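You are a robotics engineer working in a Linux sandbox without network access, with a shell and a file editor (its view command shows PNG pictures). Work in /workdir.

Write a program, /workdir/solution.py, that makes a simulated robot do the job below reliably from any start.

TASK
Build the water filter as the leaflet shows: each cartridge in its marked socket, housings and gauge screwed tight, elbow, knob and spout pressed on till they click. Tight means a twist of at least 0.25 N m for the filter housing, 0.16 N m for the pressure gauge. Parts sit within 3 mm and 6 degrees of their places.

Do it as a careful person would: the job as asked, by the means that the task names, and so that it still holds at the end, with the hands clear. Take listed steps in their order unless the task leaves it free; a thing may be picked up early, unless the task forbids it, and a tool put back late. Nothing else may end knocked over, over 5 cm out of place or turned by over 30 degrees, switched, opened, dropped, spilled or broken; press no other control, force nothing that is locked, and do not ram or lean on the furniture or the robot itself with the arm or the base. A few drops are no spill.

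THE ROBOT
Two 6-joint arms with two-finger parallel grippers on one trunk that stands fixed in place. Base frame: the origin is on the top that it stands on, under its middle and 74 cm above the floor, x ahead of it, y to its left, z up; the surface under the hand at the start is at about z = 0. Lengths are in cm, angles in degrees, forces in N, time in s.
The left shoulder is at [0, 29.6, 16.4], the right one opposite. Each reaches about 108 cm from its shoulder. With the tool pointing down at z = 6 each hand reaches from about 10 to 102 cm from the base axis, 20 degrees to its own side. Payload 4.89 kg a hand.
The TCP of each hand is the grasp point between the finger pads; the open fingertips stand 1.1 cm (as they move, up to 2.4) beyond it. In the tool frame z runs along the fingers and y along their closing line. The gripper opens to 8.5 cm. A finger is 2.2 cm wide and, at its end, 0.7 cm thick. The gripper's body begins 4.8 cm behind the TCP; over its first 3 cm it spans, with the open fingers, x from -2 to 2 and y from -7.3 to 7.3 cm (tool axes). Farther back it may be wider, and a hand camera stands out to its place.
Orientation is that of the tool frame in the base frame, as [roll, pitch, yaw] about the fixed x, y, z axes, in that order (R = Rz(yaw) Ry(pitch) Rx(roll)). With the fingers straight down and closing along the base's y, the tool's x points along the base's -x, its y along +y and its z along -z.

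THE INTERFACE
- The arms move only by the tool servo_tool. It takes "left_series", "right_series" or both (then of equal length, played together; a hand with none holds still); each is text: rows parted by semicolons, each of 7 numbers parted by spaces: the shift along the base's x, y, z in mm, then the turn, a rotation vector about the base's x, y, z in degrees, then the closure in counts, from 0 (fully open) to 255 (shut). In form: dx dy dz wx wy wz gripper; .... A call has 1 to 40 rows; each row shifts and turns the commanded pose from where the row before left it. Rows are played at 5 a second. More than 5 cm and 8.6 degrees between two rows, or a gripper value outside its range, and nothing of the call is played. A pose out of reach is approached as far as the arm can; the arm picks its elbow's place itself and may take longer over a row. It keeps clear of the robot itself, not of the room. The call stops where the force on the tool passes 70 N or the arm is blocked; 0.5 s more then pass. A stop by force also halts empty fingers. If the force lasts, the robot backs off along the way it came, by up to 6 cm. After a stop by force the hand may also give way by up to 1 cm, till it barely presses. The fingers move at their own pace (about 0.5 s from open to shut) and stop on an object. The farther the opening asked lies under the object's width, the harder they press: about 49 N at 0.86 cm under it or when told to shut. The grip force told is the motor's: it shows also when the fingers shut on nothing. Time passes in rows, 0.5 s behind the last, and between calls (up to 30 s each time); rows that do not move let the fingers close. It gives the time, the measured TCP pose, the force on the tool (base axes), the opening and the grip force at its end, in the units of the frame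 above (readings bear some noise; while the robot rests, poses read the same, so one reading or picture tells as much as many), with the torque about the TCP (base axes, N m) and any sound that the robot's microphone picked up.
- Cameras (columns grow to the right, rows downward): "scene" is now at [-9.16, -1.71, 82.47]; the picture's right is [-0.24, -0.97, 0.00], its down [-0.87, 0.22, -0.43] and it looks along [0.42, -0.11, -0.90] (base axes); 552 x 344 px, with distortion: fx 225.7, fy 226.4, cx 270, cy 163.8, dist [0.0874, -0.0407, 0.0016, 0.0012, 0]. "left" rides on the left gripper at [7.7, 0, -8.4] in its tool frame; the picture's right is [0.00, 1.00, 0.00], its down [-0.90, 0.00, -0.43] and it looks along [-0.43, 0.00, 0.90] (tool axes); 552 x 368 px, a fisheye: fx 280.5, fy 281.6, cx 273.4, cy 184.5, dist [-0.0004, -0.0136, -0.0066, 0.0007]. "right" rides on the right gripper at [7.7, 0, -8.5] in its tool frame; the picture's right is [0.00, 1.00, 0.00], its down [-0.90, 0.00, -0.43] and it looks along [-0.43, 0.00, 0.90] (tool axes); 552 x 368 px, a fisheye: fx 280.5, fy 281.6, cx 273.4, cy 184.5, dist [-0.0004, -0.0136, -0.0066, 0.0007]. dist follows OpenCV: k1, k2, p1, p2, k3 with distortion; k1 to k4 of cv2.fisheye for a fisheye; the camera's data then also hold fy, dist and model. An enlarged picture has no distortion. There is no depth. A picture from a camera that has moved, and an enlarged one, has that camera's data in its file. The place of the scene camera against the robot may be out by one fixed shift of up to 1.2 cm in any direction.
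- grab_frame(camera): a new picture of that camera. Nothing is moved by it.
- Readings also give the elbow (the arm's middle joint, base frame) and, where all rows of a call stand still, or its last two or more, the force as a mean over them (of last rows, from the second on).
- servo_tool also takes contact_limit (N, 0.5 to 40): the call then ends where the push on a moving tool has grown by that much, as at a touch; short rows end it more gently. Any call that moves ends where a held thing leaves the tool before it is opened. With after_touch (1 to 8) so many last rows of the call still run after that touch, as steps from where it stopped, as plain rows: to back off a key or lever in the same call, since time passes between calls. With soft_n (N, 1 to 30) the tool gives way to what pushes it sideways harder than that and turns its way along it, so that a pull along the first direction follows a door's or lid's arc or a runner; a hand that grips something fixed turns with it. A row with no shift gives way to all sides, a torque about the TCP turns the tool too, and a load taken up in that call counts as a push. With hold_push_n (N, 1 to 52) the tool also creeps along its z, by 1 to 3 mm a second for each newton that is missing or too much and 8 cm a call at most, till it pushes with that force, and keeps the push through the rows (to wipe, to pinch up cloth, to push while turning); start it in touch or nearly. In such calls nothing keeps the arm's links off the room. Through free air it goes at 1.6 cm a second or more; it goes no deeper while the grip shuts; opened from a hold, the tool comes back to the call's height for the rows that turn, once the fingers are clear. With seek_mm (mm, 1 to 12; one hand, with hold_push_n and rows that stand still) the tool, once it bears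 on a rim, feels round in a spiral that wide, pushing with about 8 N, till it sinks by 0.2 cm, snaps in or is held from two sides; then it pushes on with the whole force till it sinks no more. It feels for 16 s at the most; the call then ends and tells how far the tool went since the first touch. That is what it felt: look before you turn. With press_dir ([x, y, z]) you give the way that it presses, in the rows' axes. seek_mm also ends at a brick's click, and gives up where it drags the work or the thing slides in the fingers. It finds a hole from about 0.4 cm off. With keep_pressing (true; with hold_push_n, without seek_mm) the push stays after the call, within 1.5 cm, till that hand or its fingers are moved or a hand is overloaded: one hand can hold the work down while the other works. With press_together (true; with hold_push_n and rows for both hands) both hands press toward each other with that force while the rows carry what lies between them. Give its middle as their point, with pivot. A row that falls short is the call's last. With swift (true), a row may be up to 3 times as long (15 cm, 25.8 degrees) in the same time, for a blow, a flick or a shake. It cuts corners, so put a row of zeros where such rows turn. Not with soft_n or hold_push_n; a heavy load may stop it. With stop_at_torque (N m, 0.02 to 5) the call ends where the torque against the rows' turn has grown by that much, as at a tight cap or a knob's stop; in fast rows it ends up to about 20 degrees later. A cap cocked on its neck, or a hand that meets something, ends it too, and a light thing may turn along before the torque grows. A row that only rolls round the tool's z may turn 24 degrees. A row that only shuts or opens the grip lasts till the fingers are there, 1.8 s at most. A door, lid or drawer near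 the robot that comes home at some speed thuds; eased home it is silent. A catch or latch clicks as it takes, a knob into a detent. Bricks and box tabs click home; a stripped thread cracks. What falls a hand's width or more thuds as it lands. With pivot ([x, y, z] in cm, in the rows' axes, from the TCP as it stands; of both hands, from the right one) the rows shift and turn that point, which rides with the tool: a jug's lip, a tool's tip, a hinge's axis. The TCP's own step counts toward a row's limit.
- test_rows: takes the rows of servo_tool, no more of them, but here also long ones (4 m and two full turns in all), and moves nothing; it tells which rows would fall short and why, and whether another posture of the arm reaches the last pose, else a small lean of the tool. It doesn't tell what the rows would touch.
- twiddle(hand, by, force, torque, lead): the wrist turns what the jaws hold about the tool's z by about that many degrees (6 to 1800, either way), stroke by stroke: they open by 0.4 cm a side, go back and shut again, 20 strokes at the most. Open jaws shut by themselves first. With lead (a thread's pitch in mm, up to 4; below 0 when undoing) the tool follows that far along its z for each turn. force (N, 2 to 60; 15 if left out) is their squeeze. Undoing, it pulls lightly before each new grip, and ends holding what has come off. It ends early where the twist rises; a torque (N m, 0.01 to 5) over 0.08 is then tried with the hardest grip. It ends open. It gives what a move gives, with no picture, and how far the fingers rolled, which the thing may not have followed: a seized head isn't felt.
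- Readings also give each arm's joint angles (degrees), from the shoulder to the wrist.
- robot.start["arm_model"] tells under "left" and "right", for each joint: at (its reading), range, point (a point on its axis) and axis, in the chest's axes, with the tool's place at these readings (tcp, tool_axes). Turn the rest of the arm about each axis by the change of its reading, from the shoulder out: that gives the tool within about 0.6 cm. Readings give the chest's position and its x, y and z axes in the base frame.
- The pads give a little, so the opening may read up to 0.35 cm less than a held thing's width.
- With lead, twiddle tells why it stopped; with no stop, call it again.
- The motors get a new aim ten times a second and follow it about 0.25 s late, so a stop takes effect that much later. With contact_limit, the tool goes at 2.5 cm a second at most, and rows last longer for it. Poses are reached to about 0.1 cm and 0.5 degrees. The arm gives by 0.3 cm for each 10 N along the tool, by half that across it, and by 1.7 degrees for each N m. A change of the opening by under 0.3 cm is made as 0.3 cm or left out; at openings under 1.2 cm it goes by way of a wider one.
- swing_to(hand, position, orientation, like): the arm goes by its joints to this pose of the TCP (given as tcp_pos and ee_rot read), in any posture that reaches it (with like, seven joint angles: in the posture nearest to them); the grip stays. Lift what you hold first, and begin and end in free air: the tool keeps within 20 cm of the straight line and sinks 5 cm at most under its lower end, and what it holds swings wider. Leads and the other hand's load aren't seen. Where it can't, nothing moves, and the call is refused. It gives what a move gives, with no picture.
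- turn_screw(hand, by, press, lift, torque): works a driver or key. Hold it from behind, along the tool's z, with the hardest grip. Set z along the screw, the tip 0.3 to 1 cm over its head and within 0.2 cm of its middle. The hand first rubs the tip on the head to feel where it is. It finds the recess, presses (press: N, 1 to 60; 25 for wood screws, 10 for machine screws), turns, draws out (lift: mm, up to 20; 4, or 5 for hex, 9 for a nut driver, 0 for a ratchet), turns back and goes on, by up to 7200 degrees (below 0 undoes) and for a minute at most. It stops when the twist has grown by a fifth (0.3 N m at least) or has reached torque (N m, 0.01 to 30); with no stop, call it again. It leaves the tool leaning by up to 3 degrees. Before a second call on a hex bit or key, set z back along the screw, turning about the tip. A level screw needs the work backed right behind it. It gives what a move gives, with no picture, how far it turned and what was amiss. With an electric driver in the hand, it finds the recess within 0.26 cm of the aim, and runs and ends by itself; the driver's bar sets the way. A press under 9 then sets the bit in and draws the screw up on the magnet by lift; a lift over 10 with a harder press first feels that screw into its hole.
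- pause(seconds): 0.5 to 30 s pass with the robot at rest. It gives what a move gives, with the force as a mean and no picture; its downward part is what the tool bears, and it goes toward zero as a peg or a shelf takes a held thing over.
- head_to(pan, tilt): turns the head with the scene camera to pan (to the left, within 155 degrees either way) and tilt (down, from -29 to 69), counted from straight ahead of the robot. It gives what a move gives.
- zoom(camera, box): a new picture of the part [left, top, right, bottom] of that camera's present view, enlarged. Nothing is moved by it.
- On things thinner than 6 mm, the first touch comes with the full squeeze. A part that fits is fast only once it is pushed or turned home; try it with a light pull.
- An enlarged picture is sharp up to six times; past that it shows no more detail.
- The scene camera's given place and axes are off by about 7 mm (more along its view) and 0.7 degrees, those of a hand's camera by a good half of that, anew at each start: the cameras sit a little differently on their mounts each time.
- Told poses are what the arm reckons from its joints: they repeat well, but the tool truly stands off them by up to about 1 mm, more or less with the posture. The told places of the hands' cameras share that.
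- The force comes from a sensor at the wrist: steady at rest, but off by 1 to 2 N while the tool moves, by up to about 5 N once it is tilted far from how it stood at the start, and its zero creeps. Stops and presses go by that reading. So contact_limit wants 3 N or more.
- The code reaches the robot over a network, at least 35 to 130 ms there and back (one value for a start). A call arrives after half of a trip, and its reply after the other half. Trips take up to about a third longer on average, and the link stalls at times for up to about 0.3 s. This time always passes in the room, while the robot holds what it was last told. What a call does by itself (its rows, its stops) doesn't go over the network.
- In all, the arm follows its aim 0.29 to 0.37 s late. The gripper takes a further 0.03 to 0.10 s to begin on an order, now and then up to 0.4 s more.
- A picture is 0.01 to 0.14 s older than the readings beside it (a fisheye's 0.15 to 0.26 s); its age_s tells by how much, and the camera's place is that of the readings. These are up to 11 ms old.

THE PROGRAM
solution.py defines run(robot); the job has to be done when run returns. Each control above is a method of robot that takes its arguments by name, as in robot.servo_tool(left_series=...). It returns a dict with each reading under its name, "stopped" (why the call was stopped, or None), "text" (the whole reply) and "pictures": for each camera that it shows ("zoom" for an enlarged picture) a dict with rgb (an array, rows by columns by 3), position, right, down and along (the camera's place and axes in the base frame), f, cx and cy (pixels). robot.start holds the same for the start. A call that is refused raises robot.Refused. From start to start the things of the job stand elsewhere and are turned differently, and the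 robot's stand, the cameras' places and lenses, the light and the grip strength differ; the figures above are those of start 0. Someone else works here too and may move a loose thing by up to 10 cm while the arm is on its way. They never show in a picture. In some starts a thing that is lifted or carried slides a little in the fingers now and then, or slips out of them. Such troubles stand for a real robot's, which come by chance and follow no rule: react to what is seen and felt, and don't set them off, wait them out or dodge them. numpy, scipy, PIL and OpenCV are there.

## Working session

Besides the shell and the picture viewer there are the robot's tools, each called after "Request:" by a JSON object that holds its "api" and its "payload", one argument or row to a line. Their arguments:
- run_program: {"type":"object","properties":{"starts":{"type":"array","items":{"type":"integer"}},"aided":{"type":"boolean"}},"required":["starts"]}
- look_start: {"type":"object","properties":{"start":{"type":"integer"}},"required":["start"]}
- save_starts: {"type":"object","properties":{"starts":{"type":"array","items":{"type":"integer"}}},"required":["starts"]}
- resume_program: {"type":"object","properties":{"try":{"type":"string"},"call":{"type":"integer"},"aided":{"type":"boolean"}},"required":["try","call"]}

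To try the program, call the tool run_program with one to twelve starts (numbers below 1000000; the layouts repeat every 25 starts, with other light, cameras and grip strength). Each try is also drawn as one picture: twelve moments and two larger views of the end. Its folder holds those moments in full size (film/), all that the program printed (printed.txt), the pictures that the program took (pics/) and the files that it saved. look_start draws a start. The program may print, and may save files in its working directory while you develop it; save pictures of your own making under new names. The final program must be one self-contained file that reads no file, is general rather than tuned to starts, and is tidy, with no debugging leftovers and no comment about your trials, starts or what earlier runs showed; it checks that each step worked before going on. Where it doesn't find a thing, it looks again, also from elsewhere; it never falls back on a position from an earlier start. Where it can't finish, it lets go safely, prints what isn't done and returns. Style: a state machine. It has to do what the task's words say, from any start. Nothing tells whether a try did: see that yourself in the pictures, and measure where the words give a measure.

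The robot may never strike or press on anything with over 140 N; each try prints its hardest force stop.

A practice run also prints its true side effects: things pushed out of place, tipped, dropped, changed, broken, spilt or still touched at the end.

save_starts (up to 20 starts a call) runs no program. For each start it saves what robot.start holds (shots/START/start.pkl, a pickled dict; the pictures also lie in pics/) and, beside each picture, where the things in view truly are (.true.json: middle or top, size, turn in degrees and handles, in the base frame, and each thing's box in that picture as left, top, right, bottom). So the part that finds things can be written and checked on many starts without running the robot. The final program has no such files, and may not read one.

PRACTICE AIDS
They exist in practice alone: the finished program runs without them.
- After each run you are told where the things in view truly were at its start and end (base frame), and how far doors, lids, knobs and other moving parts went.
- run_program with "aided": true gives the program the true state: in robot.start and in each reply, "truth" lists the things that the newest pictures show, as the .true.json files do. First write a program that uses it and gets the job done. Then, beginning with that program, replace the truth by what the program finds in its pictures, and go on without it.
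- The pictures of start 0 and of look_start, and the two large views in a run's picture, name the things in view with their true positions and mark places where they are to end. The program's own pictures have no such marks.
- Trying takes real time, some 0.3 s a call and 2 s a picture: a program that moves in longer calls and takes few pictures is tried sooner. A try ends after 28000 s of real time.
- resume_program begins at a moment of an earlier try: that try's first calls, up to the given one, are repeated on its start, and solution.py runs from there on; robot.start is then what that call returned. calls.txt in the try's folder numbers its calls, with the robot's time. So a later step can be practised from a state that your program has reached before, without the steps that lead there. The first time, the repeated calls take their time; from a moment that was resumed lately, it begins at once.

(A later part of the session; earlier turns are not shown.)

```bash
cd /workdir && cat src/e_views.py src/f_match.py
```

```text
# ----------------------------------------------------------------------------
# Seeing: the hands' cameras and their enlarged pictures
# ----------------------------------------------------------------------------
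def sight_line(azimuth, slant):
    """A direction that leans by so many degrees from straight down."""
    return heading(azimuth) * np.sin(np.radians(slant)) - EZ * np.cos(np.radians(slant))


SIGHTS = np.array([-EZ] + [sight_line(azimuth, slant) for slant in (12, 24, 36, 48, 62) for azimuth in range(0, 360, 30)])


def camera_pose(picture):
    return frame(picture["position"], picture["along"], picture["down"])


class Camera:
    """A camera. Its error is the correction of its told place, in the frame of what carries it."""

    def __init__(self, rig, name):
        self.rig, self.name = rig, name
        self.lens = rig.robot.start["pictures"][name]
        self.place = inv(self.carrier()) @ camera_pose(self.lens)
        self.error = np.eye(4)
        self.table = np.zeros(4)  # how the table looks to it

    def carrier(self):
        return np.eye(4)

    def view(self, point, size):
        """An enlarged picture of a square of this size round a point."""
        x, y, z = local = apply(inv(self.carrier() @ self.error @ self.place), point)
        lens, off_axis = self.lens, np.arctan2(np.hypot(x, y), z)
        height, width = lens["rgb"].shape[:2]
        middle = np.array([lens["cx"], lens["cy"]]) + lens["f"] * off_axis * unit([x, y])
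        half = min(max(lens["f"] * np.arctan(size / 2 / norm(local)), 40), height / 2 - 1)
        middle = np.clip(middle, half, [width - half, height - half])
        box = [int(v) for v in (*(middle - half), *(middle - half + int(2 * half)))]
        return View(self.rig.note(self.rig.robot.zoom(camera=self.name, box=box))["pictures"]["zoom"], self)

    def learn_table(self, views):
        """Takes the look of the table from the views, of which it fills the most."""
        spots = np.mgrid[-4:60:2, -50:51:2, :1].reshape(3, -1).T
        looks = []
        for view in views:
            view.expect(self.rig.things)
            row, column, seen = view.shows(apply(inv(view.T), spots))
            looks.append(view.colours[row, column][seen])
        if sum(map(len, looks)) > 20:
            self.table = np.median(np.vstack(looks), 0)


class HeadCamera(Camera):
    def face(self, point):
        x, y, z = point - self.place[:3, 3]
        self.rig.note(self.rig.robot.head_to(pan=yaw_of([x, y]), tilt=min(yaw_of([np.hypot(x, y), -z]), 68.0)))
        self.place = camera_pose(self.rig.note(self.rig.robot.grab_frame(camera=self.name))["pictures"][self.name])


class HandCamera(Camera):
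    def __init__(self, rig, hand):
        super().__init__(rig, hand)
        raised = twist([0, 0, 0, -11, 0, 0]) @ inv(self.place)  # the fingers fill the picture's lower part
        self.aims = np.array([[frame((0, 0, 0), sight, heading(yaw)) @ raised for yaw in range(0, 360, 30)] for sight in SIGHTS])

    def carrier(self):
        return self.rig.tool(self.name)

    def vantage(self, point, distance, wanted, yaw=None, skip=(), others=None):
        """The cost and the joints of the best posture that shows a point from about a wanted side, or None.

        It keeps clear of the other arm at all the joints given as others."""
        rig, hand = self.rig, self.name
        others = [rig.aside(hand)] if others is None else others
        eyes = point - distance * SIGHTS
        Q = rig.arms[hand].solve(moved(self.aims, eyes[:, None]))
        cost = np.degrees(np.arccos(np.clip(SIGHTS @ unit(np.atleast_2d(wanted)).T, -1, 1))).min(1)
        line = point - np.linspace(3, distance, 30)[:, None] * SIGHTS[:, None]
        cost += 60 * (rig.room_for(line, 0.0, skip, floor=-9) < 0.8)
        a, b, r = rig.arms[OTHER[hand]].links(others[0])
        for ends, radii in (((a[:13], b[:13]), r[:13]), (POLE[:2], POLE[2])):
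            cost += 60 * (segment_gaps(eyes[:, None], line[:, :1], *ends) - radii < 1).any(1)
        cost = cost[:, None] + np.abs(Q - rig.joints(hand)).sum(-1) / 40
        if yaw is not None:
            cost += np.abs(wrap(np.arange(0, 360, 30) - yaw)) / 4
        order = np.argsort(cost, axis=None)[:np.isfinite(cost).sum()]
        for first in range(0, len(order), 24):
            batch = np.unravel_index(order[first:first + 24], cost.shape)
            a, b, r = rig.arms[hand].links(Q[batch])
            ends = eyes[batch[0], None] + 6 * SIGHTS[batch[0], None], line[batch[0], :1]
            good = (segment_gaps(*ends, a[:, :8], b[:, :8]) - r[:8] > 1.5).all(1)
            for other in others:
                good &= rig.room(hand, Q[batch], floor=rig.floor, other=other) > TRAVEL_ROOM + 0.5
            if good.any():
                return cost[batch][good.argmax()], Q[batch][good.argmax()]
        return None


class View:
    """A picture without distortion, and how the robot stood when it was taken."""

    def __init__(self, picture, camera):
        rig = camera.rig
        self.camera, self.rgb = camera, picture["rgb"]
        self.f, self.middle = picture["f"], np.array([picture["cx"], picture["cy"]])
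        self.tools = {hand: rig.tool(hand) for hand in HANDS}
        self.gaps = {hand: rig.gap(hand) for hand in HANDS}
        self.links = {hand: rig.arms[hand].links(rig.joints(hand)) for hand in HANDS}
        self.carrier = camera.carrier()
        self.told = inv(self.carrier) @ camera_pose(picture)

    @property
    def T(self):
        return self.carrier @ self.camera.error @ self.told

    def logs(self):
        return cv2.GaussianBlur(np.log(self.rgb.astype(np.float32) + 20), (0, 0), 1.0)

    def colours(self):
        """The look of each pixel, as in MATERIALS but not yet set against the table."""
        red, green, blue = cv2.GaussianBlur(self.logs, (0, 0), 1.2).transpose(2, 0, 1)
        busy = cv2.blur((self.edge_distance.min(0) == 0).astype(np.float32), (11, 11))
        return np.dstack([(red + green + blue) / 3, red - green, blue - green, busy])

    def edge_distance(self):
        """For eight directions, how many pixels away the nearest edge of that direction is."""
        dx, dy = (cv2.Sobel(self.logs, -1, *order) / 8 for order in ((1, 0), (0, 1)))
        strength = np.hypot(dx, dy)
        level = 4000 * np.clip(2.2 * np.median(strength.max(2)), 0.012, 0.02)
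        edges = cv2.Canny(*[(4000 * d).astype(np.int16) for d in (dx, dy)], level, 1.6 * level, L2gradient=True) > 0
        dx, dy = (np.take_along_axis(d, strength.argmax(2)[..., None], 2)[..., 0] for d in (dx, dy))
        direction = np.arctan2(dx, -dy) * 8 / np.pi
        free = [~(edges & (np.abs((direction - k + 4) % 8 - 4) < 1.1)) for k in range(8)]
        return np.array([cv2.distanceTransform(f.astype(np.uint8), cv2.DIST_L2, 3).clip(0, 255) for f in free], np.uint8)

    def pixels(self, local):
        """Where points in the camera's frame show."""
        return local[..., :2] / np.maximum(local[..., 2:], 0.5) * self.f + self.middle

    def rays(self, pixels):
        return unit(np.column_stack([(pixels - self.middle) / self.f, np.ones(len(pixels))])) @ self.T[:3, :3].T

    def expect(self, things):
        """Works out how far the camera sees in each direction before it meets the robot or one of these things."""
        eye, self.range = self.T[:3, 3], np.full((self.rgb.shape[0] // 4, self.rgb.shape[1] // 4), 999.0)
        rays = self.rays(np.mgrid[:self.range.shape[1], :self.range.shape[0]].T.reshape(-1, 2) * 4 + 1.5)
        depth = self.range.reshape(-1)
        solids = [(thing.shape, thing.T) for thing in things]
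        capsules = list(zip(*POLE))
        for hand in HANDS:
            solids.append((hand_shape(round(self.gaps[hand], 1)), self.tools[hand]))
            capsules += list(zip(*self.links[hand]))[:7 if hand == self.camera.name else 11]
        for a, b, radius in capsules:
            for centre in np.linspace(a, b, int(2 * norm(b - a) / radius) + 2) - eye:
                ahead = rays @ centre
                covered = (ahead > 0) & (centre @ centre - ahead ** 2 < (1.2 * radius + 0.4) ** 2)
                depth[covered] = np.minimum(depth[covered], norm(centre) - radius)
        for shape, T in solids:
            centre = apply(T, shape.centre) - eye
            near = np.flatnonzero(centre @ centre - np.maximum(rays @ centre, 0) ** 2 < shape.reach ** 2)
            if len(near):
                depth[near] = np.minimum(depth[near], shape.cast(apply(inv(T), eye), rays[near] @ T[:3, :3])[0])
        self.range = np.pad(ndimage.minimum_filter(self.range, 3)[1:-1, 1:-1], 1)

    def shows(self, local):
        """The pixels (row, column) of points in the camera's frame, and whether they are in plain view."""
        u = self.pixels(local) + 0.5
        row, column = (u[..., k].clip(0, 4 * self.range.shape[1 - k] - 1).astype(int) for k in (1, 0))
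        far = np.sqrt((local * local).sum(-1))
        return row, column, (far < self.range[row >> 2, column >> 2] + 0.9) & (local[..., 2] > 2)


# ----------------------------------------------------------------------------
# Finding: shapes are matched to the edges and colours of views, then fitted to the edges
# ----------------------------------------------------------------------------
# Poses are in the base frame or, where a holder is named, in that hand's tool frame.
def to_camera(view, holder):
    return inv(view.T) @ view.tools[holder] if holder else inv(view.T)


def mean_of(values, counted):
    return (values * counted).sum(1) / (counted.sum(1) + 1e-6)


def likeness(shape, poses, views, tolerance, holder=None, whole=False, stride=1):
    """How well the shape, at each of the poses, explains the views: 0 to 1. With whole, glimpses count for little."""
    total, weight = np.zeros((2, len(poses)))
    for view in views:
        C = to_camera(view, holder)
        centres = apply(C, poses[:, :3, :3] @ shape.centre + poses[:, :3, 3])
        size = np.array(view.rgb.shape[1::-1]) / 2
        reach = 0.5 * shape.reach * view.f / np.maximum(centres[:, 2:], 1)
        inside = np.flatnonzero((np.abs(view.pixels(centres) - size) < size + reach).all(1) & (centres[:, 2] > 4))
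        local = (C @ poses[inside]).astype(np.float32)
        directions = (-(centres[inside, None].astype(np.float32) @ local[:, :3, :3])[:, 0] @ DIRECTIONS.T).argmax(1)
        for direction in np.unique(directions):
            chosen = directions == direction
            R, shift = local[chosen, :3, :3].transpose(0, 2, 1), local[chosen, None, :3, 3]
            points, tangents, spots, materials = (part[::stride] for part in shape.probes(direction))
            points, tangents = points @ R + shift, tangents @ R
            row, column, seen = view.shows(points)
            along = tangents[..., :2] * points[..., 2:] - points[..., :2] * tangents[..., 2:]
            bins = np.rint(np.arctan2(along[..., 1], along[..., 0]) * 8 / np.pi).astype(int) % 8
            off = view.edge_distance[bins, row, column] / (1.5 + tolerance * view.f / np.maximum(points[..., 2], 1))
            edges, share = mean_of(np.maximum(1 - off * off, 0), seen), seen.mean(1) ** (3 if whole else 1)
            row, column, seen = view.shows(spots @ R + shift)
            odd = (view.colours[row, column] - view.camera.table - LOOKS[materials]) / SPREADS[materials]
            colours = mean_of(1 / (1 + ((odd * odd).sum(-1) / 8) ** 2), seen)
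            total[inside[chosen]] += share * edges * colours
            weight[inside[chosen]] += share
    return total / (weight + min(0.2, 2 / shape.reach))


def jiggled(shape, poses, spread, count, random):
    """Each pose, and copies of it that are shifted and turned about the shape's centre at random."""
    six = random.normal(size=(len(poses), count, 6)) * spread
    six[:, 0] = 0
    R = Rotation.from_rotvec(six[..., 3:].reshape(-1, 3), degrees=True).as_matrix().reshape(-1, count, 3, 3)
    new = np.repeat(poses[:, None], count, 1)
    centres = new[..., :3, :3] @ shape.centre + new[..., :3, 3] + six[..., :3]
    new[..., :3, :3] = R @ new[..., :3, :3]
    new[..., :3, 3] = centres - new[..., :3, :3] @ shape.centre
    return new


def distinct(shape, poses, scores, apart, count):
    """The best poses that lie so far apart or face another way."""
    order = np.argsort(-scores)[:60 * count]
    marks = np.hstack([poses[order, :3, :3] @ shape.centre + poses[order, :3, 3],
                       poses[order, :3, 2] * apart, poses[order, :3, 0] * apart * (not shape.round)])
    kept, left = [], np.ones(len(order), bool)
    while left.any() and len(kept) < count:
        kept.append(order[left.argmax()])
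        left &= np.linalg.norm(marks - marks[left.argmax()], axis=1) > apart
    return poses[kept]


def search(shape, poses, views, tolerance, spread, count, holder=None, whole=False):
    """Homes in from guesses that are good to a tolerance. Gives the best poses that differ."""
    random = np.random.default_rng(0)
    if len(poses) > 2000:
        poses = poses[np.argsort(-likeness(shape, poses, views, tolerance, holder, whole, 4))[:2000 + len(poses) // 50]]
    poses = distinct(shape, poses, likeness(shape, poses, views, tolerance, holder, whole), 1.5 * tolerance, 8 * count)
    for level, keep in ((0.7, 6), (0.5, 4), (0.35, 3), (0.25, 2), (0.15, 1.5), (0.1, 1)):
        tries = jiggled(shape, poses, level * np.asarray(spread), 50, random)
        scores = likeness(shape, tries.reshape(-1, 4, 4), views, level * tolerance, holder, whole).reshape(len(poses), -1)
        poses = distinct(shape, tries[np.arange(len(poses)), scores.argmax(1)], scores.max(1), tolerance, int(keep * count))
    return poses


def edge_points(shape, T, view, radius, holder):
    """Outline points of the shape, and for each the plane through the eye in which the picture has its edge."""
    C = to_camera(view, holder) @ T
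    points, tangents, weights = shape.edges(inv(C)[:3, 3], 160 + 24 * shape.reach)
    seen = view.shows(apply(C, points))[2]
    points, tangents, weights, whole = points[seen], tangents[seen], weights[seen], weights.sum()
    if len(points) < 8:
        return points[:0], points[:0], weights[:0]
    u = view.pixels(apply(C, points))
    along = unit(view.pixels(apply(C, points + 0.01 * tangents)) - u)
    normal = along[:, ::-1] * [1, -1]
    reach = 2 + radius * view.f / apply(C, shape.centre)[2]
    steps = np.arange(-int(reach) - 1.5, int(reach) + 1.6, 0.5)
    profile = 0
    for aside in (-2, 0, 2):
        grid = (u[:, None] + steps[:, None] * normal[:, None] + aside * along[:, None]).astype(np.float32)
        profile += cv2.remap(view.logs, grid, None, cv2.INTER_LINEAR, borderMode=cv2.BORDER_REPLICATE) / 3
    slope = np.linalg.norm(profile[:, 2:] - profile[:, :-2], axis=2)
    before, peak, after, steps = slope[:, :-2], slope[:, 1:-1], slope[:, 2:], steps[2:-2]
    merit = np.sqrt(peak.clip(0, 0.15)) * np.exp(-(steps / reach) ** 2) * ((peak >= before) & (peak > after) & (peak > 0.015))
    best = np.arange(len(u)), merit.argmax(1)
    offset = steps[best[1]] + 0.25 * ((before - after) / np.minimum(before - 2 * peak + after, -1e-6))[best].clip(-1, 1)
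    found = u + offset[:, None] * normal
    planes = unit(np.column_stack([normal * view.f, ((view.middle - found) * normal).sum(1)]))
    return points, planes, weights / whole * (merit[best] > 0) * (peak[best] / 0.06).clip(0, 1)


def fit(shape, T, views, slack, radius=0.3, holder=None, calibrate=False, starts=None):
    """Fits the pose to the edges in the views. The slack tells how far (cm, degrees) it may be off in each way.

    With calibrate, the error of the views' camera is fitted too; starts are each view's own first poses."""
    first, camera = T, views[0].camera
    slack = np.concatenate([slack, [0.5] * 6 if calibrate else [1e-6] * 6])
    while radius > 0.04:
        found = [edge_points(shape, own, view, radius, holder) for view, own in zip(views, starts or [T] * len(views))]
        for scale in (9.0, 9.0, 3.0, 1.0, 1.0) if starts else (2.0, 1.0, 1.0):
            centre = apply(T, shape.centre)
            away = np.concatenate([centre - apply(first, shape.centre), difference(first, T)[1],
                                   *difference(np.eye(4), camera.error if calibrate else np.eye(4))])
            stiffness, pull = np.diag(slack ** -2.0), -away / slack ** 2
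            for view, (points, planes, weights) in zip(views, found):
                C, world = to_camera(view, holder), apply(T, points)
                local = apply(C, world)
                miss, push = (local * planes).sum(1), planes @ C[:3, :3]
                mount = camera.error @ view.told
                back, lever = -planes @ mount[:3, :3].T, apply(mount, local) - camera.error[:3, 3]
                J = np.hstack([push, np.radians(np.cross(world - centre, push)), back, np.radians(np.cross(lever, back))])
                noise = 0.02 + 0.3 * local[:, 2] / view.f
                weights = 20 * weights / noise ** 2 / (1 + (miss / (scale * (noise + radius / 4))) ** 2)
                stiffness, pull = stiffness + J.T @ (J * weights[:, None]), pull - J.T @ (weights * miss)
            step = np.linalg.solve(stiffness, pull)
            T = shifted(turned(T, step[3:6], centre), step[:3])
            if calibrate:
                camera.error = shifted(turned(camera.error, step[9:]), step[6:9])
        radius, starts = radius * 0.62, None
    return T


def support(things, spots):
    """The height of what lies under spots [n, 2]: the table, or the flat of one of the things."""
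    height = np.zeros(len(spots))
    for thing in things:
        local = apply(inv(thing.T), np.column_stack([spots, 0 * height]))
        if thing.kind in FLATS:
            inside = (np.abs(local[:, :2]) < thing.shape.boxes[0][1][:2]).all(1)
            height[inside] = FLATS[thing.kind]
    return height


def rested(kind, T, things):
    """The nearest pose in which a thing rests squarely on what is under it."""
    shape, R = SHAPES[kind], T[:3, :3]
    ups = [rest[2] for rest in RESTS[kind]] + [unit(R[2] * [1, 1, 0])] * (shape.round and len(RESTS[kind]) > 1)
    up = max(ups, key=lambda up: R[2] @ up)
    centre = apply(T, shape.centre)
    T = turned(T, rotvec(rot_between(R @ up, EZ)), centre)
    return shifted(T, (support(things, centre[None, :2])[0] - apply(T, shape.skin)[:, 2].min()) * EZ)


def find(kind, views, spots, things, count=1, tumbled=False):
    """The likeliest poses of a thing that rests at one of the spots, with their likeness, best first."""
    shape = SHAPES[kind]
    tolerance = min(0.45 + 0.09 * shape.reach, 1.8)
    grid = tolerance * 1.1
    spots = np.unique(np.round(spots / grid), axis=0) * grid
    places = np.column_stack([spots, support(things, spots)])
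    for thing in things:
        places = places[thing.distance(places + 0.2 * EZ) > 0]
    if not len(places) or not views:
        return []
    poses = []
    for R in RESTS[kind][:None if tumbled else USUAL_RESTS.get(kind, 1)]:
        steps = 1 if shape.round and abs(R[2, 2]) > 0.99 else int(4 * shape.reach / tolerance) + 4
        for yaw in np.arange(steps) * 360 / steps:
            T = pose((0, 0, 0), rot([0, 0, yaw]) @ R)
            T[:3, 3] = -np.append(apply(T, shape.centre)[:2], apply(T, shape.skin)[:, 2].min())
            poses.append(np.repeat(T[None], len(places), 0))
            poses[-1][:, :3, 3] += places
    turn = np.degrees(tolerance / shape.reach)
    loose = 0.0 if kind in FLATS or kind == "leaflet" else 1.0
    spread = [tolerance, tolerance, 0.5 * loose, 0.2 * turn * loose, 0.2 * turn * loose, turn]
    poses = search(shape, np.vstack(poses), views, tolerance, spread, count + 3, whole=True)
    slack = [1, 1, 0.02 + 0.3 * loose, 0.1 + 3 * loose, 0.1 + 3 * loose, 5]
    poses = np.array([fit(shape, T, showing(views, apply(T, shape.centre), shape.reach), slack, 0.15) for T in poses])
    scores = likeness(shape, poses, views, 0.06 + 0.01 * shape.reach, whole=True)
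    return [(scores[k], poses[k]) for k in np.argsort(-scores)]


def showing(views, point, reach):
    """The views whose pictures take in some of what lies within reach of a point."""
    def margin(view):
        local = apply(inv(view.T), point)
        size = np.array(view.rgb.shape[1::-1]) / 2
        return (size - np.abs(view.pixels(local) - size)).min() * max(local[2], 0.5) / view.f

    return [view for view in views if margin(view) > -reach / 2] or views[:1]


def sharp_likeness(shape, T, views, holder=None):
    return likeness(shape, T[None], views, 0.06 + 0.01 * shape.reach, holder)[0]


def track(shape, T, views, spread, holder=None, slack=None):
    """The likeness and the pose of a thing that is expected at T, give or take a spread (cm, degrees)."""
    spread = np.asarray(spread, float)
    guesses = jiggled(shape, T[None], spread, 400, np.random.default_rng(0))[0]
    starts = [T, *search(shape, guesses, views, max(0.6 * spread[:3].max(), 0.25), 0.6 * spread, 2, holder)]
    fits = [fit(shape, T, views, spread + 0.01 if slack is None else slack, 0.15, holder, starts=[start] * len(views))
            for start in starts]
    scores = [sharp_likeness(shape, fitted, views, holder) for fitted in fits]
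    best = fits[int(np.argmax(scores))]
    if shape.round:
        best = pose(best[:3, 3], rot_between(T[:3, 2], best[:3, 2]) @ T[:3, :3])
    return max(scores), best
```

```bash
cd /workdir && cat src/g_grips.py src/h_eyes.py
```

```text
# ----------------------------------------------------------------------------
# The steps of the leaflet, the ways to hold each part, and the choice among them
# ----------------------------------------------------------------------------
class Step:
    """A part, its place on the base, the heights of its foot there and how it is made fast.

    From the rim on it may meet the base; below entered it is in its seat; at home it is all the way down."""

    def __init__(self, kind, spot, rim, entered, home, fastening, yaw=0.0, tight=None):
        self.kind, self.spot, self.rim, self.entered, self.home = kind, spot, rim, entered, home
        self.fastening, self.yaw, self.tight = fastening, yaw, tight

    def seat(self, base, height):
        return base.T @ twist([*self.spot, height, 0, 0, self.yaw])


STEPS = [
    *[Step("gasket", collar, 4.5, 4.7, 3.0, "strip down") for collar in COLLARS],
    *[Step(kind, collar, 4.5, 4.15, 3.0, "press") for kind, collar in zip(("sediment", "carbon", "mineral"), COLLARS)],
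    *[Step("housing", collar, 4.5, 4.42, 3.47, "screw", tight=0.25) for collar in COLLARS],
    Step("strainer", PORT_IN, 4.5, 4.2, 3.0, "press"),
    Step("elbow", PORT_IN, 5.6, 5.5, 4.5, "click", yaw=180.0),
    Step("gauge", PORT_BAR, 4.65, 4.45, 3.6, "screw", tight=0.16),
    Step("knob", PORT_TAP, 5.0, 4.95, 3.8, "click"),
    Step("spout", PORT_OUT, 5.3, 5.2, 3.9, "click"),
]

# For each way of coming at a part: its width there, the height of the hold on it, and how far the fingertips pass that.
HOLDS = {
    "gasket": {"top": (0.67, 0.25, 0.2)},
    **{kind: {"top": (3.6, 9.0, 1.5), "side": (3.5, 4.5, 1.2)} for kind in ("sediment", "carbon", "mineral")},
    "housing": {"top": (5.74, 9.2, 0.9), "side": (5.5, 4.5, 1.3), "foot": (5.9, 0.7, 1.3)},
    "strainer": {"top": (1.2, 2.2, 0.5), "side": (1.2, 0.0, 0.4)},
    "elbow": {"top": (2.0, 2.1, 0.6), "side": (2.0, -0.1, 0.7), "foot": (2.0, 0.5, 0.5)},
    "gauge": {"top": (3.8, 2.0, 0.7), "side": (3.8, 1.3, 1.2), "foot": (3.8, 1.6, 0.6)},
    "knob": {"top": (2.8, 2.0, 0.8), "side": (2.8, 1.4, 0.9), "foot": (2.8, 1.7, 0.5)},
    "spout": {"top": (0.86, 4.6, 0.85), "side": (1.8, 1.2, 0.6)},
}
WAYS = {"top": [(-EZ, EY)], "side": [(EY, EX), (-EY, EX)], "foot": [(EZ, EX)]}  # fingers' direction and closing line
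GASKET_WALL = 2.6
HANDOVER_COST, ASIDE_COST = 40.0, 400.0


class Grip:
    """A way to hold a part: T is the tool's pose in the part's frame."""

    def __init__(self, T, width, way, lean):
        self.T, self.width, self.way, self.cost = T, width, way, lean * lean / 25
        self.opening = 1.6 if width < 0.7 else width + 1.6
        self.squeeze = 0.35 if width < 0.7 else max(width - 1.0, 0.0)

    def points(self, gap):
        """The hand's balls in the part's frame, here and on its straight way in."""
        balls = hand_balls(round(gap, 1))
        spots = [apply(self.T, balls[:, :3] - back * EZ) for back in (0, 1, 2, 4)]
        return np.vstack(spots), np.tile(balls[:, 3], len(spots))


@functools.lru_cache(maxsize=None)
def grips(kind):
    """The ways to hold a kind of part in which the hand doesn't run into it, the plainest first."""
    found = []
    for way, (width, height, depth) in HOLDS[kind].items():
        point = [0, GASKET_WALL * (kind == "gasket"), height]
        for (fingers, closing), sign, lean in itertools.product(WAYS[way], (1, -1), (0, 12, -12, 22, -22, 32, -32, 45, -45)):
            z = rot(lean * closing) @ fingers
            grip = Grip(frame(point + z * (depth - fingertip(width)), z, sign * closing), width, way, lean)
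            spots, radii = grip.points(grip.opening)
            if not lean if kind == "gasket" else (SHAPES[kind].distance(spots) > radii - 0.1).all():
                found.append(grip)
    return sorted(found, key=lambda grip: grip.cost)


def hands_fit(given, taken):
    """Whether one hand can take a part by one grip while the other holds it by another, and the other can then leave."""
    for still, moving in ((given, taken), (taken, given)):
        spots, radii = moving.points(moving.opening)
        if (hand_shape(round(still.width, 1)).distance(apply(inv(still.T), spots)) < radii + 0.1).any():
            return False
    return angle_between(given.T[:3, 2], taken.T[:3, 2]) > 60


def spins(shape):
    """The turns about its axis that leave a part the same."""
    return np.array([twist([0, 0, 0, 0, 0, yaw]) for yaw in range(0, 360, 15 if shape.round else 360)])


class Planner:
    def __init__(self, rig):
        self.rig = rig

    def costs(self, hand, poses, away, gap, skip=()):
        """How awkward each pose of the hand is, with the straight way out of it; inf where it can't be."""
        rig, arm = self.rig, self.rig.arms[hand]
        Q = arm.solve(poses)
        cost = np.maximum(np.abs(Q[:, 5]) - 120, 0) / 3 + np.abs(Q[:, 4] - 90) / 10 + np.abs(Q[:, 2] - 100) / 6
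        cost, away = np.nan_to_num(cost, nan=np.inf), np.broadcast_to(away, (len(poses), 3))
        for distance, least, ample in ((0.5, 0.25, 1.2), (0, 0, 0), (4, 0.3, 1.5), (10, 0.5, 2.5)):
            live = np.flatnonzero(np.isfinite(cost))
            there = arm.solve(moved(poses[live], distance * away[live]))
            room = rig.room(hand, there, gap, None, skip, other=rig.parks(OTHER[hand])[-1])
            cost[live] += np.where(room > least, 30 * np.maximum(ample - room.clip(0), 0), np.inf)
        return cost

    def mount(self, hand, thing, T, gap, step, base):
        """The cost of mounting a part that the hand holds at T in the part's frame, and the best spin for it."""
        turns = spins(thing.shape)
        height = step.rim if step.fastening == "strip down" else step.home + 0.3
        cost = self.costs(hand, step.seat(base, height) @ turns @ T, EZ, gap, [thing])
        if step.fastening == "screw":
            cost = cost + np.minimum(np.roll(cost, 3), 200) / 2
        return cost.min(), turns[cost.argmin()]

    def pick(self, thing, step=None, base=None):
        """The hand, the grip and the part's pose to take it by, and whether that leads on to the step's seat."""
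        @functools.lru_cache(maxsize=None)
        def mounting(hand, grip):
            return self.mount(hand, thing, grip.T, grip.opening, step, base)[0] if grip.way == "top" else np.inf

        def onward(hand, grip):
            cost = min(mounting(hand, grip), ASIDE_COST)
            for taken in grips(thing.kind):
                if HANDOVER_COST + taken.cost < cost and taken.way == "top" and hands_fit(grip, taken):
                    cost = min(cost, HANDOVER_COST + taken.cost + mounting(OTHER[hand], taken))
            return cost

        best, choice = np.inf, None
        level = thing.shape.round and thing.T[2, 2] ** 2 < 0.5
        parts = (frame(thing.T[:3, 3], thing.T[:3, 2], EZ) if level else thing.T) @ spins(thing.shape)
        for grip, hand in itertools.product(grips(thing.kind), HANDS):
            poses = parts @ grip.T
            slant = np.degrees(np.arccos(np.clip(-poses[:, 2, 2], -1, 1)))
            cost = grip.cost + slant / 2 + 150 * np.abs(poses[:, 2, 1])
            live = np.flatnonzero((slant < 50) & (cost < best))
            if len(live):
                cost = cost[live] + self.costs(hand, poses[live], -poses[live, :3, 2], grip.opening, [thing])
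                if cost.min() < best:
                    rest = onward(hand, grip) if step else ASIDE_COST
                    if cost.min() + rest < best:
                        best, choice = cost.min() + rest, (hand, grip, parts[live[cost.argmin()]], rest < ASIDE_COST)
        return choice

    def open_spots(self, near, skip):
        """Spots in the middle of the table, how far the next thing is from each, and how far they are from a point."""
        spots = np.mgrid[16:53:4, -40:41:4, 1:2].reshape(3, -1).T.astype(float)
        free = np.min([thing.distance(spots) for thing in self.rig.standing(skip)], 0)
        return spots - EZ, free, np.linalg.norm((spots - near)[:, :2], axis=1)

    def meeting(self, giver, given, step, base):
        """The other hand's grip and the part's pose for a handover: low over open table, both hands leaning down."""
        rig, taker = self.rig, OTHER[giver]
        thing, in_hand = rig.load[giver]
        options = [(taken.cost + self.mount(taker, thing, taken.T, taken.opening, step, base)[0], k, taken)
                   for k, taken in enumerate(grips(thing.kind)) if taken.way == "top" and hands_fit(given, taken)]
        spots, free, far = self.open_spots(np.array([32.0, 0, 0]), [thing])
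        spot_costs = far / 3 + 2 * np.maximum(12 - free, 0) + 2 * np.maximum(14 - base.distance(spots), 0)
        for cost, _, taken in sorted(options):
            if cost == np.inf:
                break
            u, v = given.T[:3, 2], taken.T[:3, 2]
            local = frame(thing.shape.centre, unit(u + v) if norm(u + v) > 0.3 else given.T[:3, 1], u - v)
            toward = 90 if giver == "right" else -90
            ways = list(itertools.product((18, 23, 30), range(-60, 61, 20), (0, -20, 20)))
            turns = np.array([frame(z * EZ, -EZ, heading(toward + yaw)) @ twist([0, 0, 0, tip, 0, 0]) for z, yaw, tip in ways])
            parts = moved(turns @ inv(local), spots[:, None]).reshape(-1, 4, 4)
            mine, theirs = rig.arms[giver].solve(parts @ inv(in_hand)), rig.arms[taker].solve(parts @ taken.T)
            costs = (spot_costs[:, None] + np.abs(ways) @ [1.5, 0.1, 0.3]).ravel()
            for Q in (mine, theirs):
                costs += np.maximum(np.abs(Q[:, 5]) - 150, 0) + np.maximum(np.abs(Q[:, 4] - 90) - 50, 0)
            order = np.argsort(costs)[:np.isfinite(costs).sum()]
            for batch in np.array_split(order, len(order) // 100 + 1)[:40]:
                for back in (0, 7):
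                    there = rig.arms[taker].solve(parts[batch] @ taken.T @ pose(-back * EZ))
                    good = rig.arm_is_clear(taker, there, mine[batch]) if len(batch) else []
                    batch = batch[good]
                for hand, Q, other in ((giver, mine, rig.parks(taker)[-1]), (taker, theirs, rig.parks(giver)[-1])):
                    load = rig.load[hand]
                    batch = batch[rig.room(hand, Q[batch], load=load, floor=rig.floor, other=other) > TRAVEL_ROOM + 0.5]
                if len(batch):
                    return taken, parts[batch[0]]
        raise Setback(f"the hands can't meet to pass on the {thing.kind}")

    def resting_place(self, hand, R, gap):
        """A pose on open table, out of the shoulders' way, for the held part when it is turned like R."""
        rig = self.rig
        thing, in_hand = rig.load[hand]
        spots, free, far = self.open_spots(np.array([34.0, 0, 0]), [thing])
        roots = np.min([np.linalg.norm((spots - arm.root * arm.mirror)[:, :2], axis=1) for arm in rig.arms.values()], 0)
        costs = far / 2 + 6 * np.maximum(thing.shape.reach + 5 - free, 0) + 1000 * ((roots < 26) | (free < thing.shape.reach))
        T = pose((0, 0, 0), R)
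        T[:3, 3] = -np.append(apply(T, thing.shape.centre)[:2], apply(T, thing.shape.skin)[:, 2].min())
        best = np.argsort(costs)[:30]
        parts = moved(np.array([turned(T, yaw * EZ, (0, 0, 0)) for yaw in range(0, 360, 45)]), spots[best, None])
        parts = parts.reshape(-1, 4, 4)
        costs = np.repeat(costs[best], 8) + self.costs(hand, moved(parts, 0.2 * EZ) @ inv(in_hand), EZ, gap, [thing])
        if costs.min() >= 1000:
            raise Setback(f"there is no place to put down the {thing.kind}")
        return parts[costs.argmin()]

    def upright(self, point, gap, hands, skip):
        """A hand and its costs for standing straight over a point at each of 24 yaws."""
        poses = np.array([pose(point, rot(yaw * EZ) @ FLIP) for yaw in range(0, 360, 15)])
        for hand in hands:
            costs = self.costs(hand, poses, EZ, gap, skip)
            if costs.min() < np.inf:
                return hand, poses, costs
        raise Setback("neither hand can stand over the part")


# ----------------------------------------------------------------------------
# Looking: where the cameras go, and what is learnt from their views
# ----------------------------------------------------------------------------
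KIT = {"base": 1, "leaflet": 1, "board": 1, "rest": 1, "gasket": 3, "housing": 3, "mineral": 1, "carbon": 1,
       "sediment": 1, "gauge": 1, "knob": 1, "elbow": 1, "spout": 1, "strainer": 1}  # the most striking first
TALL = ("housing", "mineral", "carbon", "sediment")
TABLE = np.mgrid[-12:73:0.5, -82:82.5:0.5].reshape(2, -1).T
STATIONS = [(52, 62), (28, 62), (4, 62), (4, 38), (28, 38), (52, 38), (52, 13), (28, 13), (4, 13)]
LOOK_BACK = np.array([0.0, -5.0, 85.0, 80.0, 90.0, 0.0])  # joints at which a hand's camera sees its own arm's foot
UNSEEN_FLOOR = 27.0  # the hands stay this high till the leaflet is found
GLIMPSED, SEEN = 0.3, 0.5  # the least likeness of a thing from afar, and from close by


def around(point, radius):
    return TABLE[np.linalg.norm(TABLE - point[:2], axis=1) < radius]


def all_round(slant):
    return [sight_line(azimuth, slant) for azimuth in range(0, 360, 30)]


class Eyes:
    def __init__(self, rig):
        self.rig = rig
        self.cameras = {hand: HandCamera(rig, hand) for hand in HANDS}
        self.head = HeadCamera(rig, "scene")
        self.base = None
        self.mounted = []

    # --- taking views ---
    def station(self, point, distance, wanted, hands=HANDS, yaw=None, skip=(), others=None):
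        """Takes a free hand to where it sees a point from about a wanted side. Gives its camera, or None."""
        rig, options = self.rig, []
        for hand in (hand for hand in hands if not rig.load[hand]):
            for share in (1, 0.8, 1.25, 0.65):
                found = self.cameras[hand].vantage(point, share * distance, wanted, yaw, skip, others)
                if found:
                    options.append((found[0] + 50 * abs(share - 1) + 12 * hands.index(hand), hand, found[1]))
                    if found[0] < 25:
                        break
            if options and min(option[0] for option in options) < 15:
                break
        for _, hand, joints in sorted(options, key=lambda option: option[0])[:2]:
            try:
                self.clear_sight(OTHER[hand], (rig.arms[hand].tool(joints) @ self.cameras[hand].place)[:3, 3], point)
                rig.travel(hand, joints)
                return self.cameras[hand]
            except NoWay:
                continue
        return None

    def clear_sight(self, hand, eye, point):
        """Parks an arm that holds nothing, if it is in the line of sight."""
        rig = self.rig
        for k, joints in enumerate([] if rig.load[hand] else [rig.joints(hand), *rig.parks(hand)]):
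            a, b, r = rig.arms[hand].links(joints)
            if (segment_gaps(eye, point, a, b) - r)[3:].min() > 6:
                if k:
                    rig.travel(hand, joints, polite=True)
                break

    def look(self, point, size, distance, wanted, hands=None, yaw=None, skip=()):
        """A list with one view of a point, or with none where no camera gets to see it."""
        hands = hands or (HANDS if point[1] > 0 else HANDS[::-1])
        camera = self.station(point, distance, wanted, hands, yaw, skip)
        return [camera.view(point, size)] if camera else []

    def expect(self, views, without=()):
        for view in views:
            view.expect([thing for thing in self.rig.things if thing not in without])

    # --- the first looks ---
    def check_shoulder(self, hand):
        """Finds the tall things within the sweep of an arm's shoulder, before that has turned at all."""
        rig, camera = self.rig, self.cameras[hand]
        foot = rig.arms[hand].root * rig.arms[hand].mirror * [1, 1, 0]
        rig.travel(hand, LOOK_BACK + rig.joints(hand) * np.eye(6)[0], polite=True)
        self.head.face(foot)
        ahead = foot + 0.25 * (rig.tool(hand)[:3, 3] - foot) * [1, 1, 0]
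        for view in (camera.view(ahead, 60), self.head.view(foot * [0.5, 0.8, 0], 56)):
            view.camera.learn_table([view])
            for kind in TALL:
                self.discover(kind, [view], around(foot, 26), 1, 0.4)

    def overview(self):
        """Views of all the table from high up, and of the leaflet behind it."""
        rig, views = self.rig, []
        for hand, side in (("left", 1), ("right", -1)):
            rig.travel(OTHER[hand], rig.parks(OTHER[hand])[1], polite=True)
            for x, y in STATIONS:
                views += self.look(np.array([x, side * y, 0.0]), 48, 50, -EZ, (hand, OTHER[hand]))
            views += self.look(np.array([60, side * 10, 8.0]), 80, 55, sight_line(0, 40), (hand,), yaw=180)
        for camera in self.cameras.values():
            camera.learn_table([view for view in views if view.camera is camera])
        return views

    def discover(self, kind, views, spots, count, least, tumbled=False):
        """Adds up to so many things of a kind that show in the views, and gives them."""
        things, found = self.rig.things, []
        self.expect(views)
        for score, T in find(kind, views, spots, self.rig.standing(), count, tumbled):
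            skin = apply(T, SHAPES[kind].skin)
            if score > least and len(found) < count and all((other.distance(skin) < -0.3).mean() < 0.1 for other in things):
                found.append(Thing(kind, T))
                things.append(found[-1])
        return found

    def calibrate(self, hand, overview):
        """Finds how a hand's camera sits on its mount, from views of the base. Gives the base's likeness in them."""
        base, camera = self.base, self.cameras[hand]
        away = -90 if hand == "left" else 90
        views = [view for view in overview if view.camera is camera]
        for azimuth, slant, distance, yaw in ((0, 0, 40, 0), (0, 0, 24, 180), (away, 36, 30, away + 180),
                                              (away + 120, 36, 30, away + 300), (away - 120, 36, 30, away + 60)):
            views += self.look(base.centre, 30, distance, sight_line(azimuth, slant), (hand,), yaw, [base])
        self.expect(views, [base])
        views = [view for view in views if view.shows(apply(inv(view.T) @ base.T, base.shape.skin))[2].mean() > 0.4]
        tracked = [(view, *track(base.shape, base.T, [view], [1.2, 1.2, 0.8, 1, 1, 2])) for view in views]
        tracked = [(view, T) for view, score, T in tracked if score > GLIMPSED]
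        if len(tracked) < 3:
            return 0.0
        views, starts = map(list, zip(*tracked))
        base.T = fit(base.shape, base.T, views, [9, 9, 0.02, 0.05, 0.05, 9], 0.2, calibrate=True, starts=starts)
        return sharp_likeness(base.shape, base.T, views)

    # --- loose parts ---
    def follow(self, thing, views, spread=0.6):
        """Sets the pose of a thing at rest by the views, if they show it about where it was. Gives its likeness."""
        shape, others = thing.shape, self.rig.standing([thing])
        self.expect(views, [thing])
        turn = np.degrees(spread / shape.reach)
        score, T = track(shape, thing.T, views, [spread, spread, 0.3, 0.4 * turn, 0.4 * turn, turn])
        flat = fit(shape, rested(thing.kind, T, others), views, [1, 1, 0.03, 0.5, 0.5, 9], 0.3)
        flat_score = sharp_likeness(shape, flat, views)
        if max(score, flat_score) > SEEN:
            thing.T = flat if flat_score > score - 0.08 else T
        return max(score, flat_score)

    def examine(self, thing, hands=None):
        """Close views of a thing from the side, if they bear out that it is there."""
        views = self.look(thing.centre, 2 * thing.shape.reach + 6, 24, all_round(36), hands, skip=[thing])
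        return views if views and self.follow(thing, views) > SEEN else []

    # --- parts in a hand ---
    def weigh_up(self, hand, views, spread):
        """Sets how the held part sits in a hand by the views. Gives its likeness."""
        rig = self.rig
        thing, in_hand = rig.load[hand]
        self.expect(views, [thing])
        turn = min(np.degrees(spread / thing.shape.reach), 10)
        score, in_hand = track(thing.shape, in_hand, views, [spread, 0.15, spread, 2, turn, turn], hand)
        if score > GLIMPSED:
            rig.load[hand], thing.T = (thing, in_hand), rig.tool(hand) @ in_hand
        return score

    # --- the base ---
    def move_base(self, T):
        change = T @ inv(self.base.T)
        for thing in (self.base, *self.mounted):
            thing.T = change @ thing.T

    def anchor(self, views, spread):
        """Sets the base's pose by the views, then each view's place by the base. Gives the base's likeness."""
        base = self.base
        self.expect(views, [base])
        score, T = track(base.shape, base.T, views, [spread, spread, 0, 0, 0, 3 * spread])
        if score > GLIMPSED:
            self.move_base(T)
            for view in views:
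                view.carrier = T @ inv(fit(base.shape, T, [view], [0.15, 0.15, 0.1, 0.3, 0.3, 0.3], 0.25)) @ view.carrier
        return score
```

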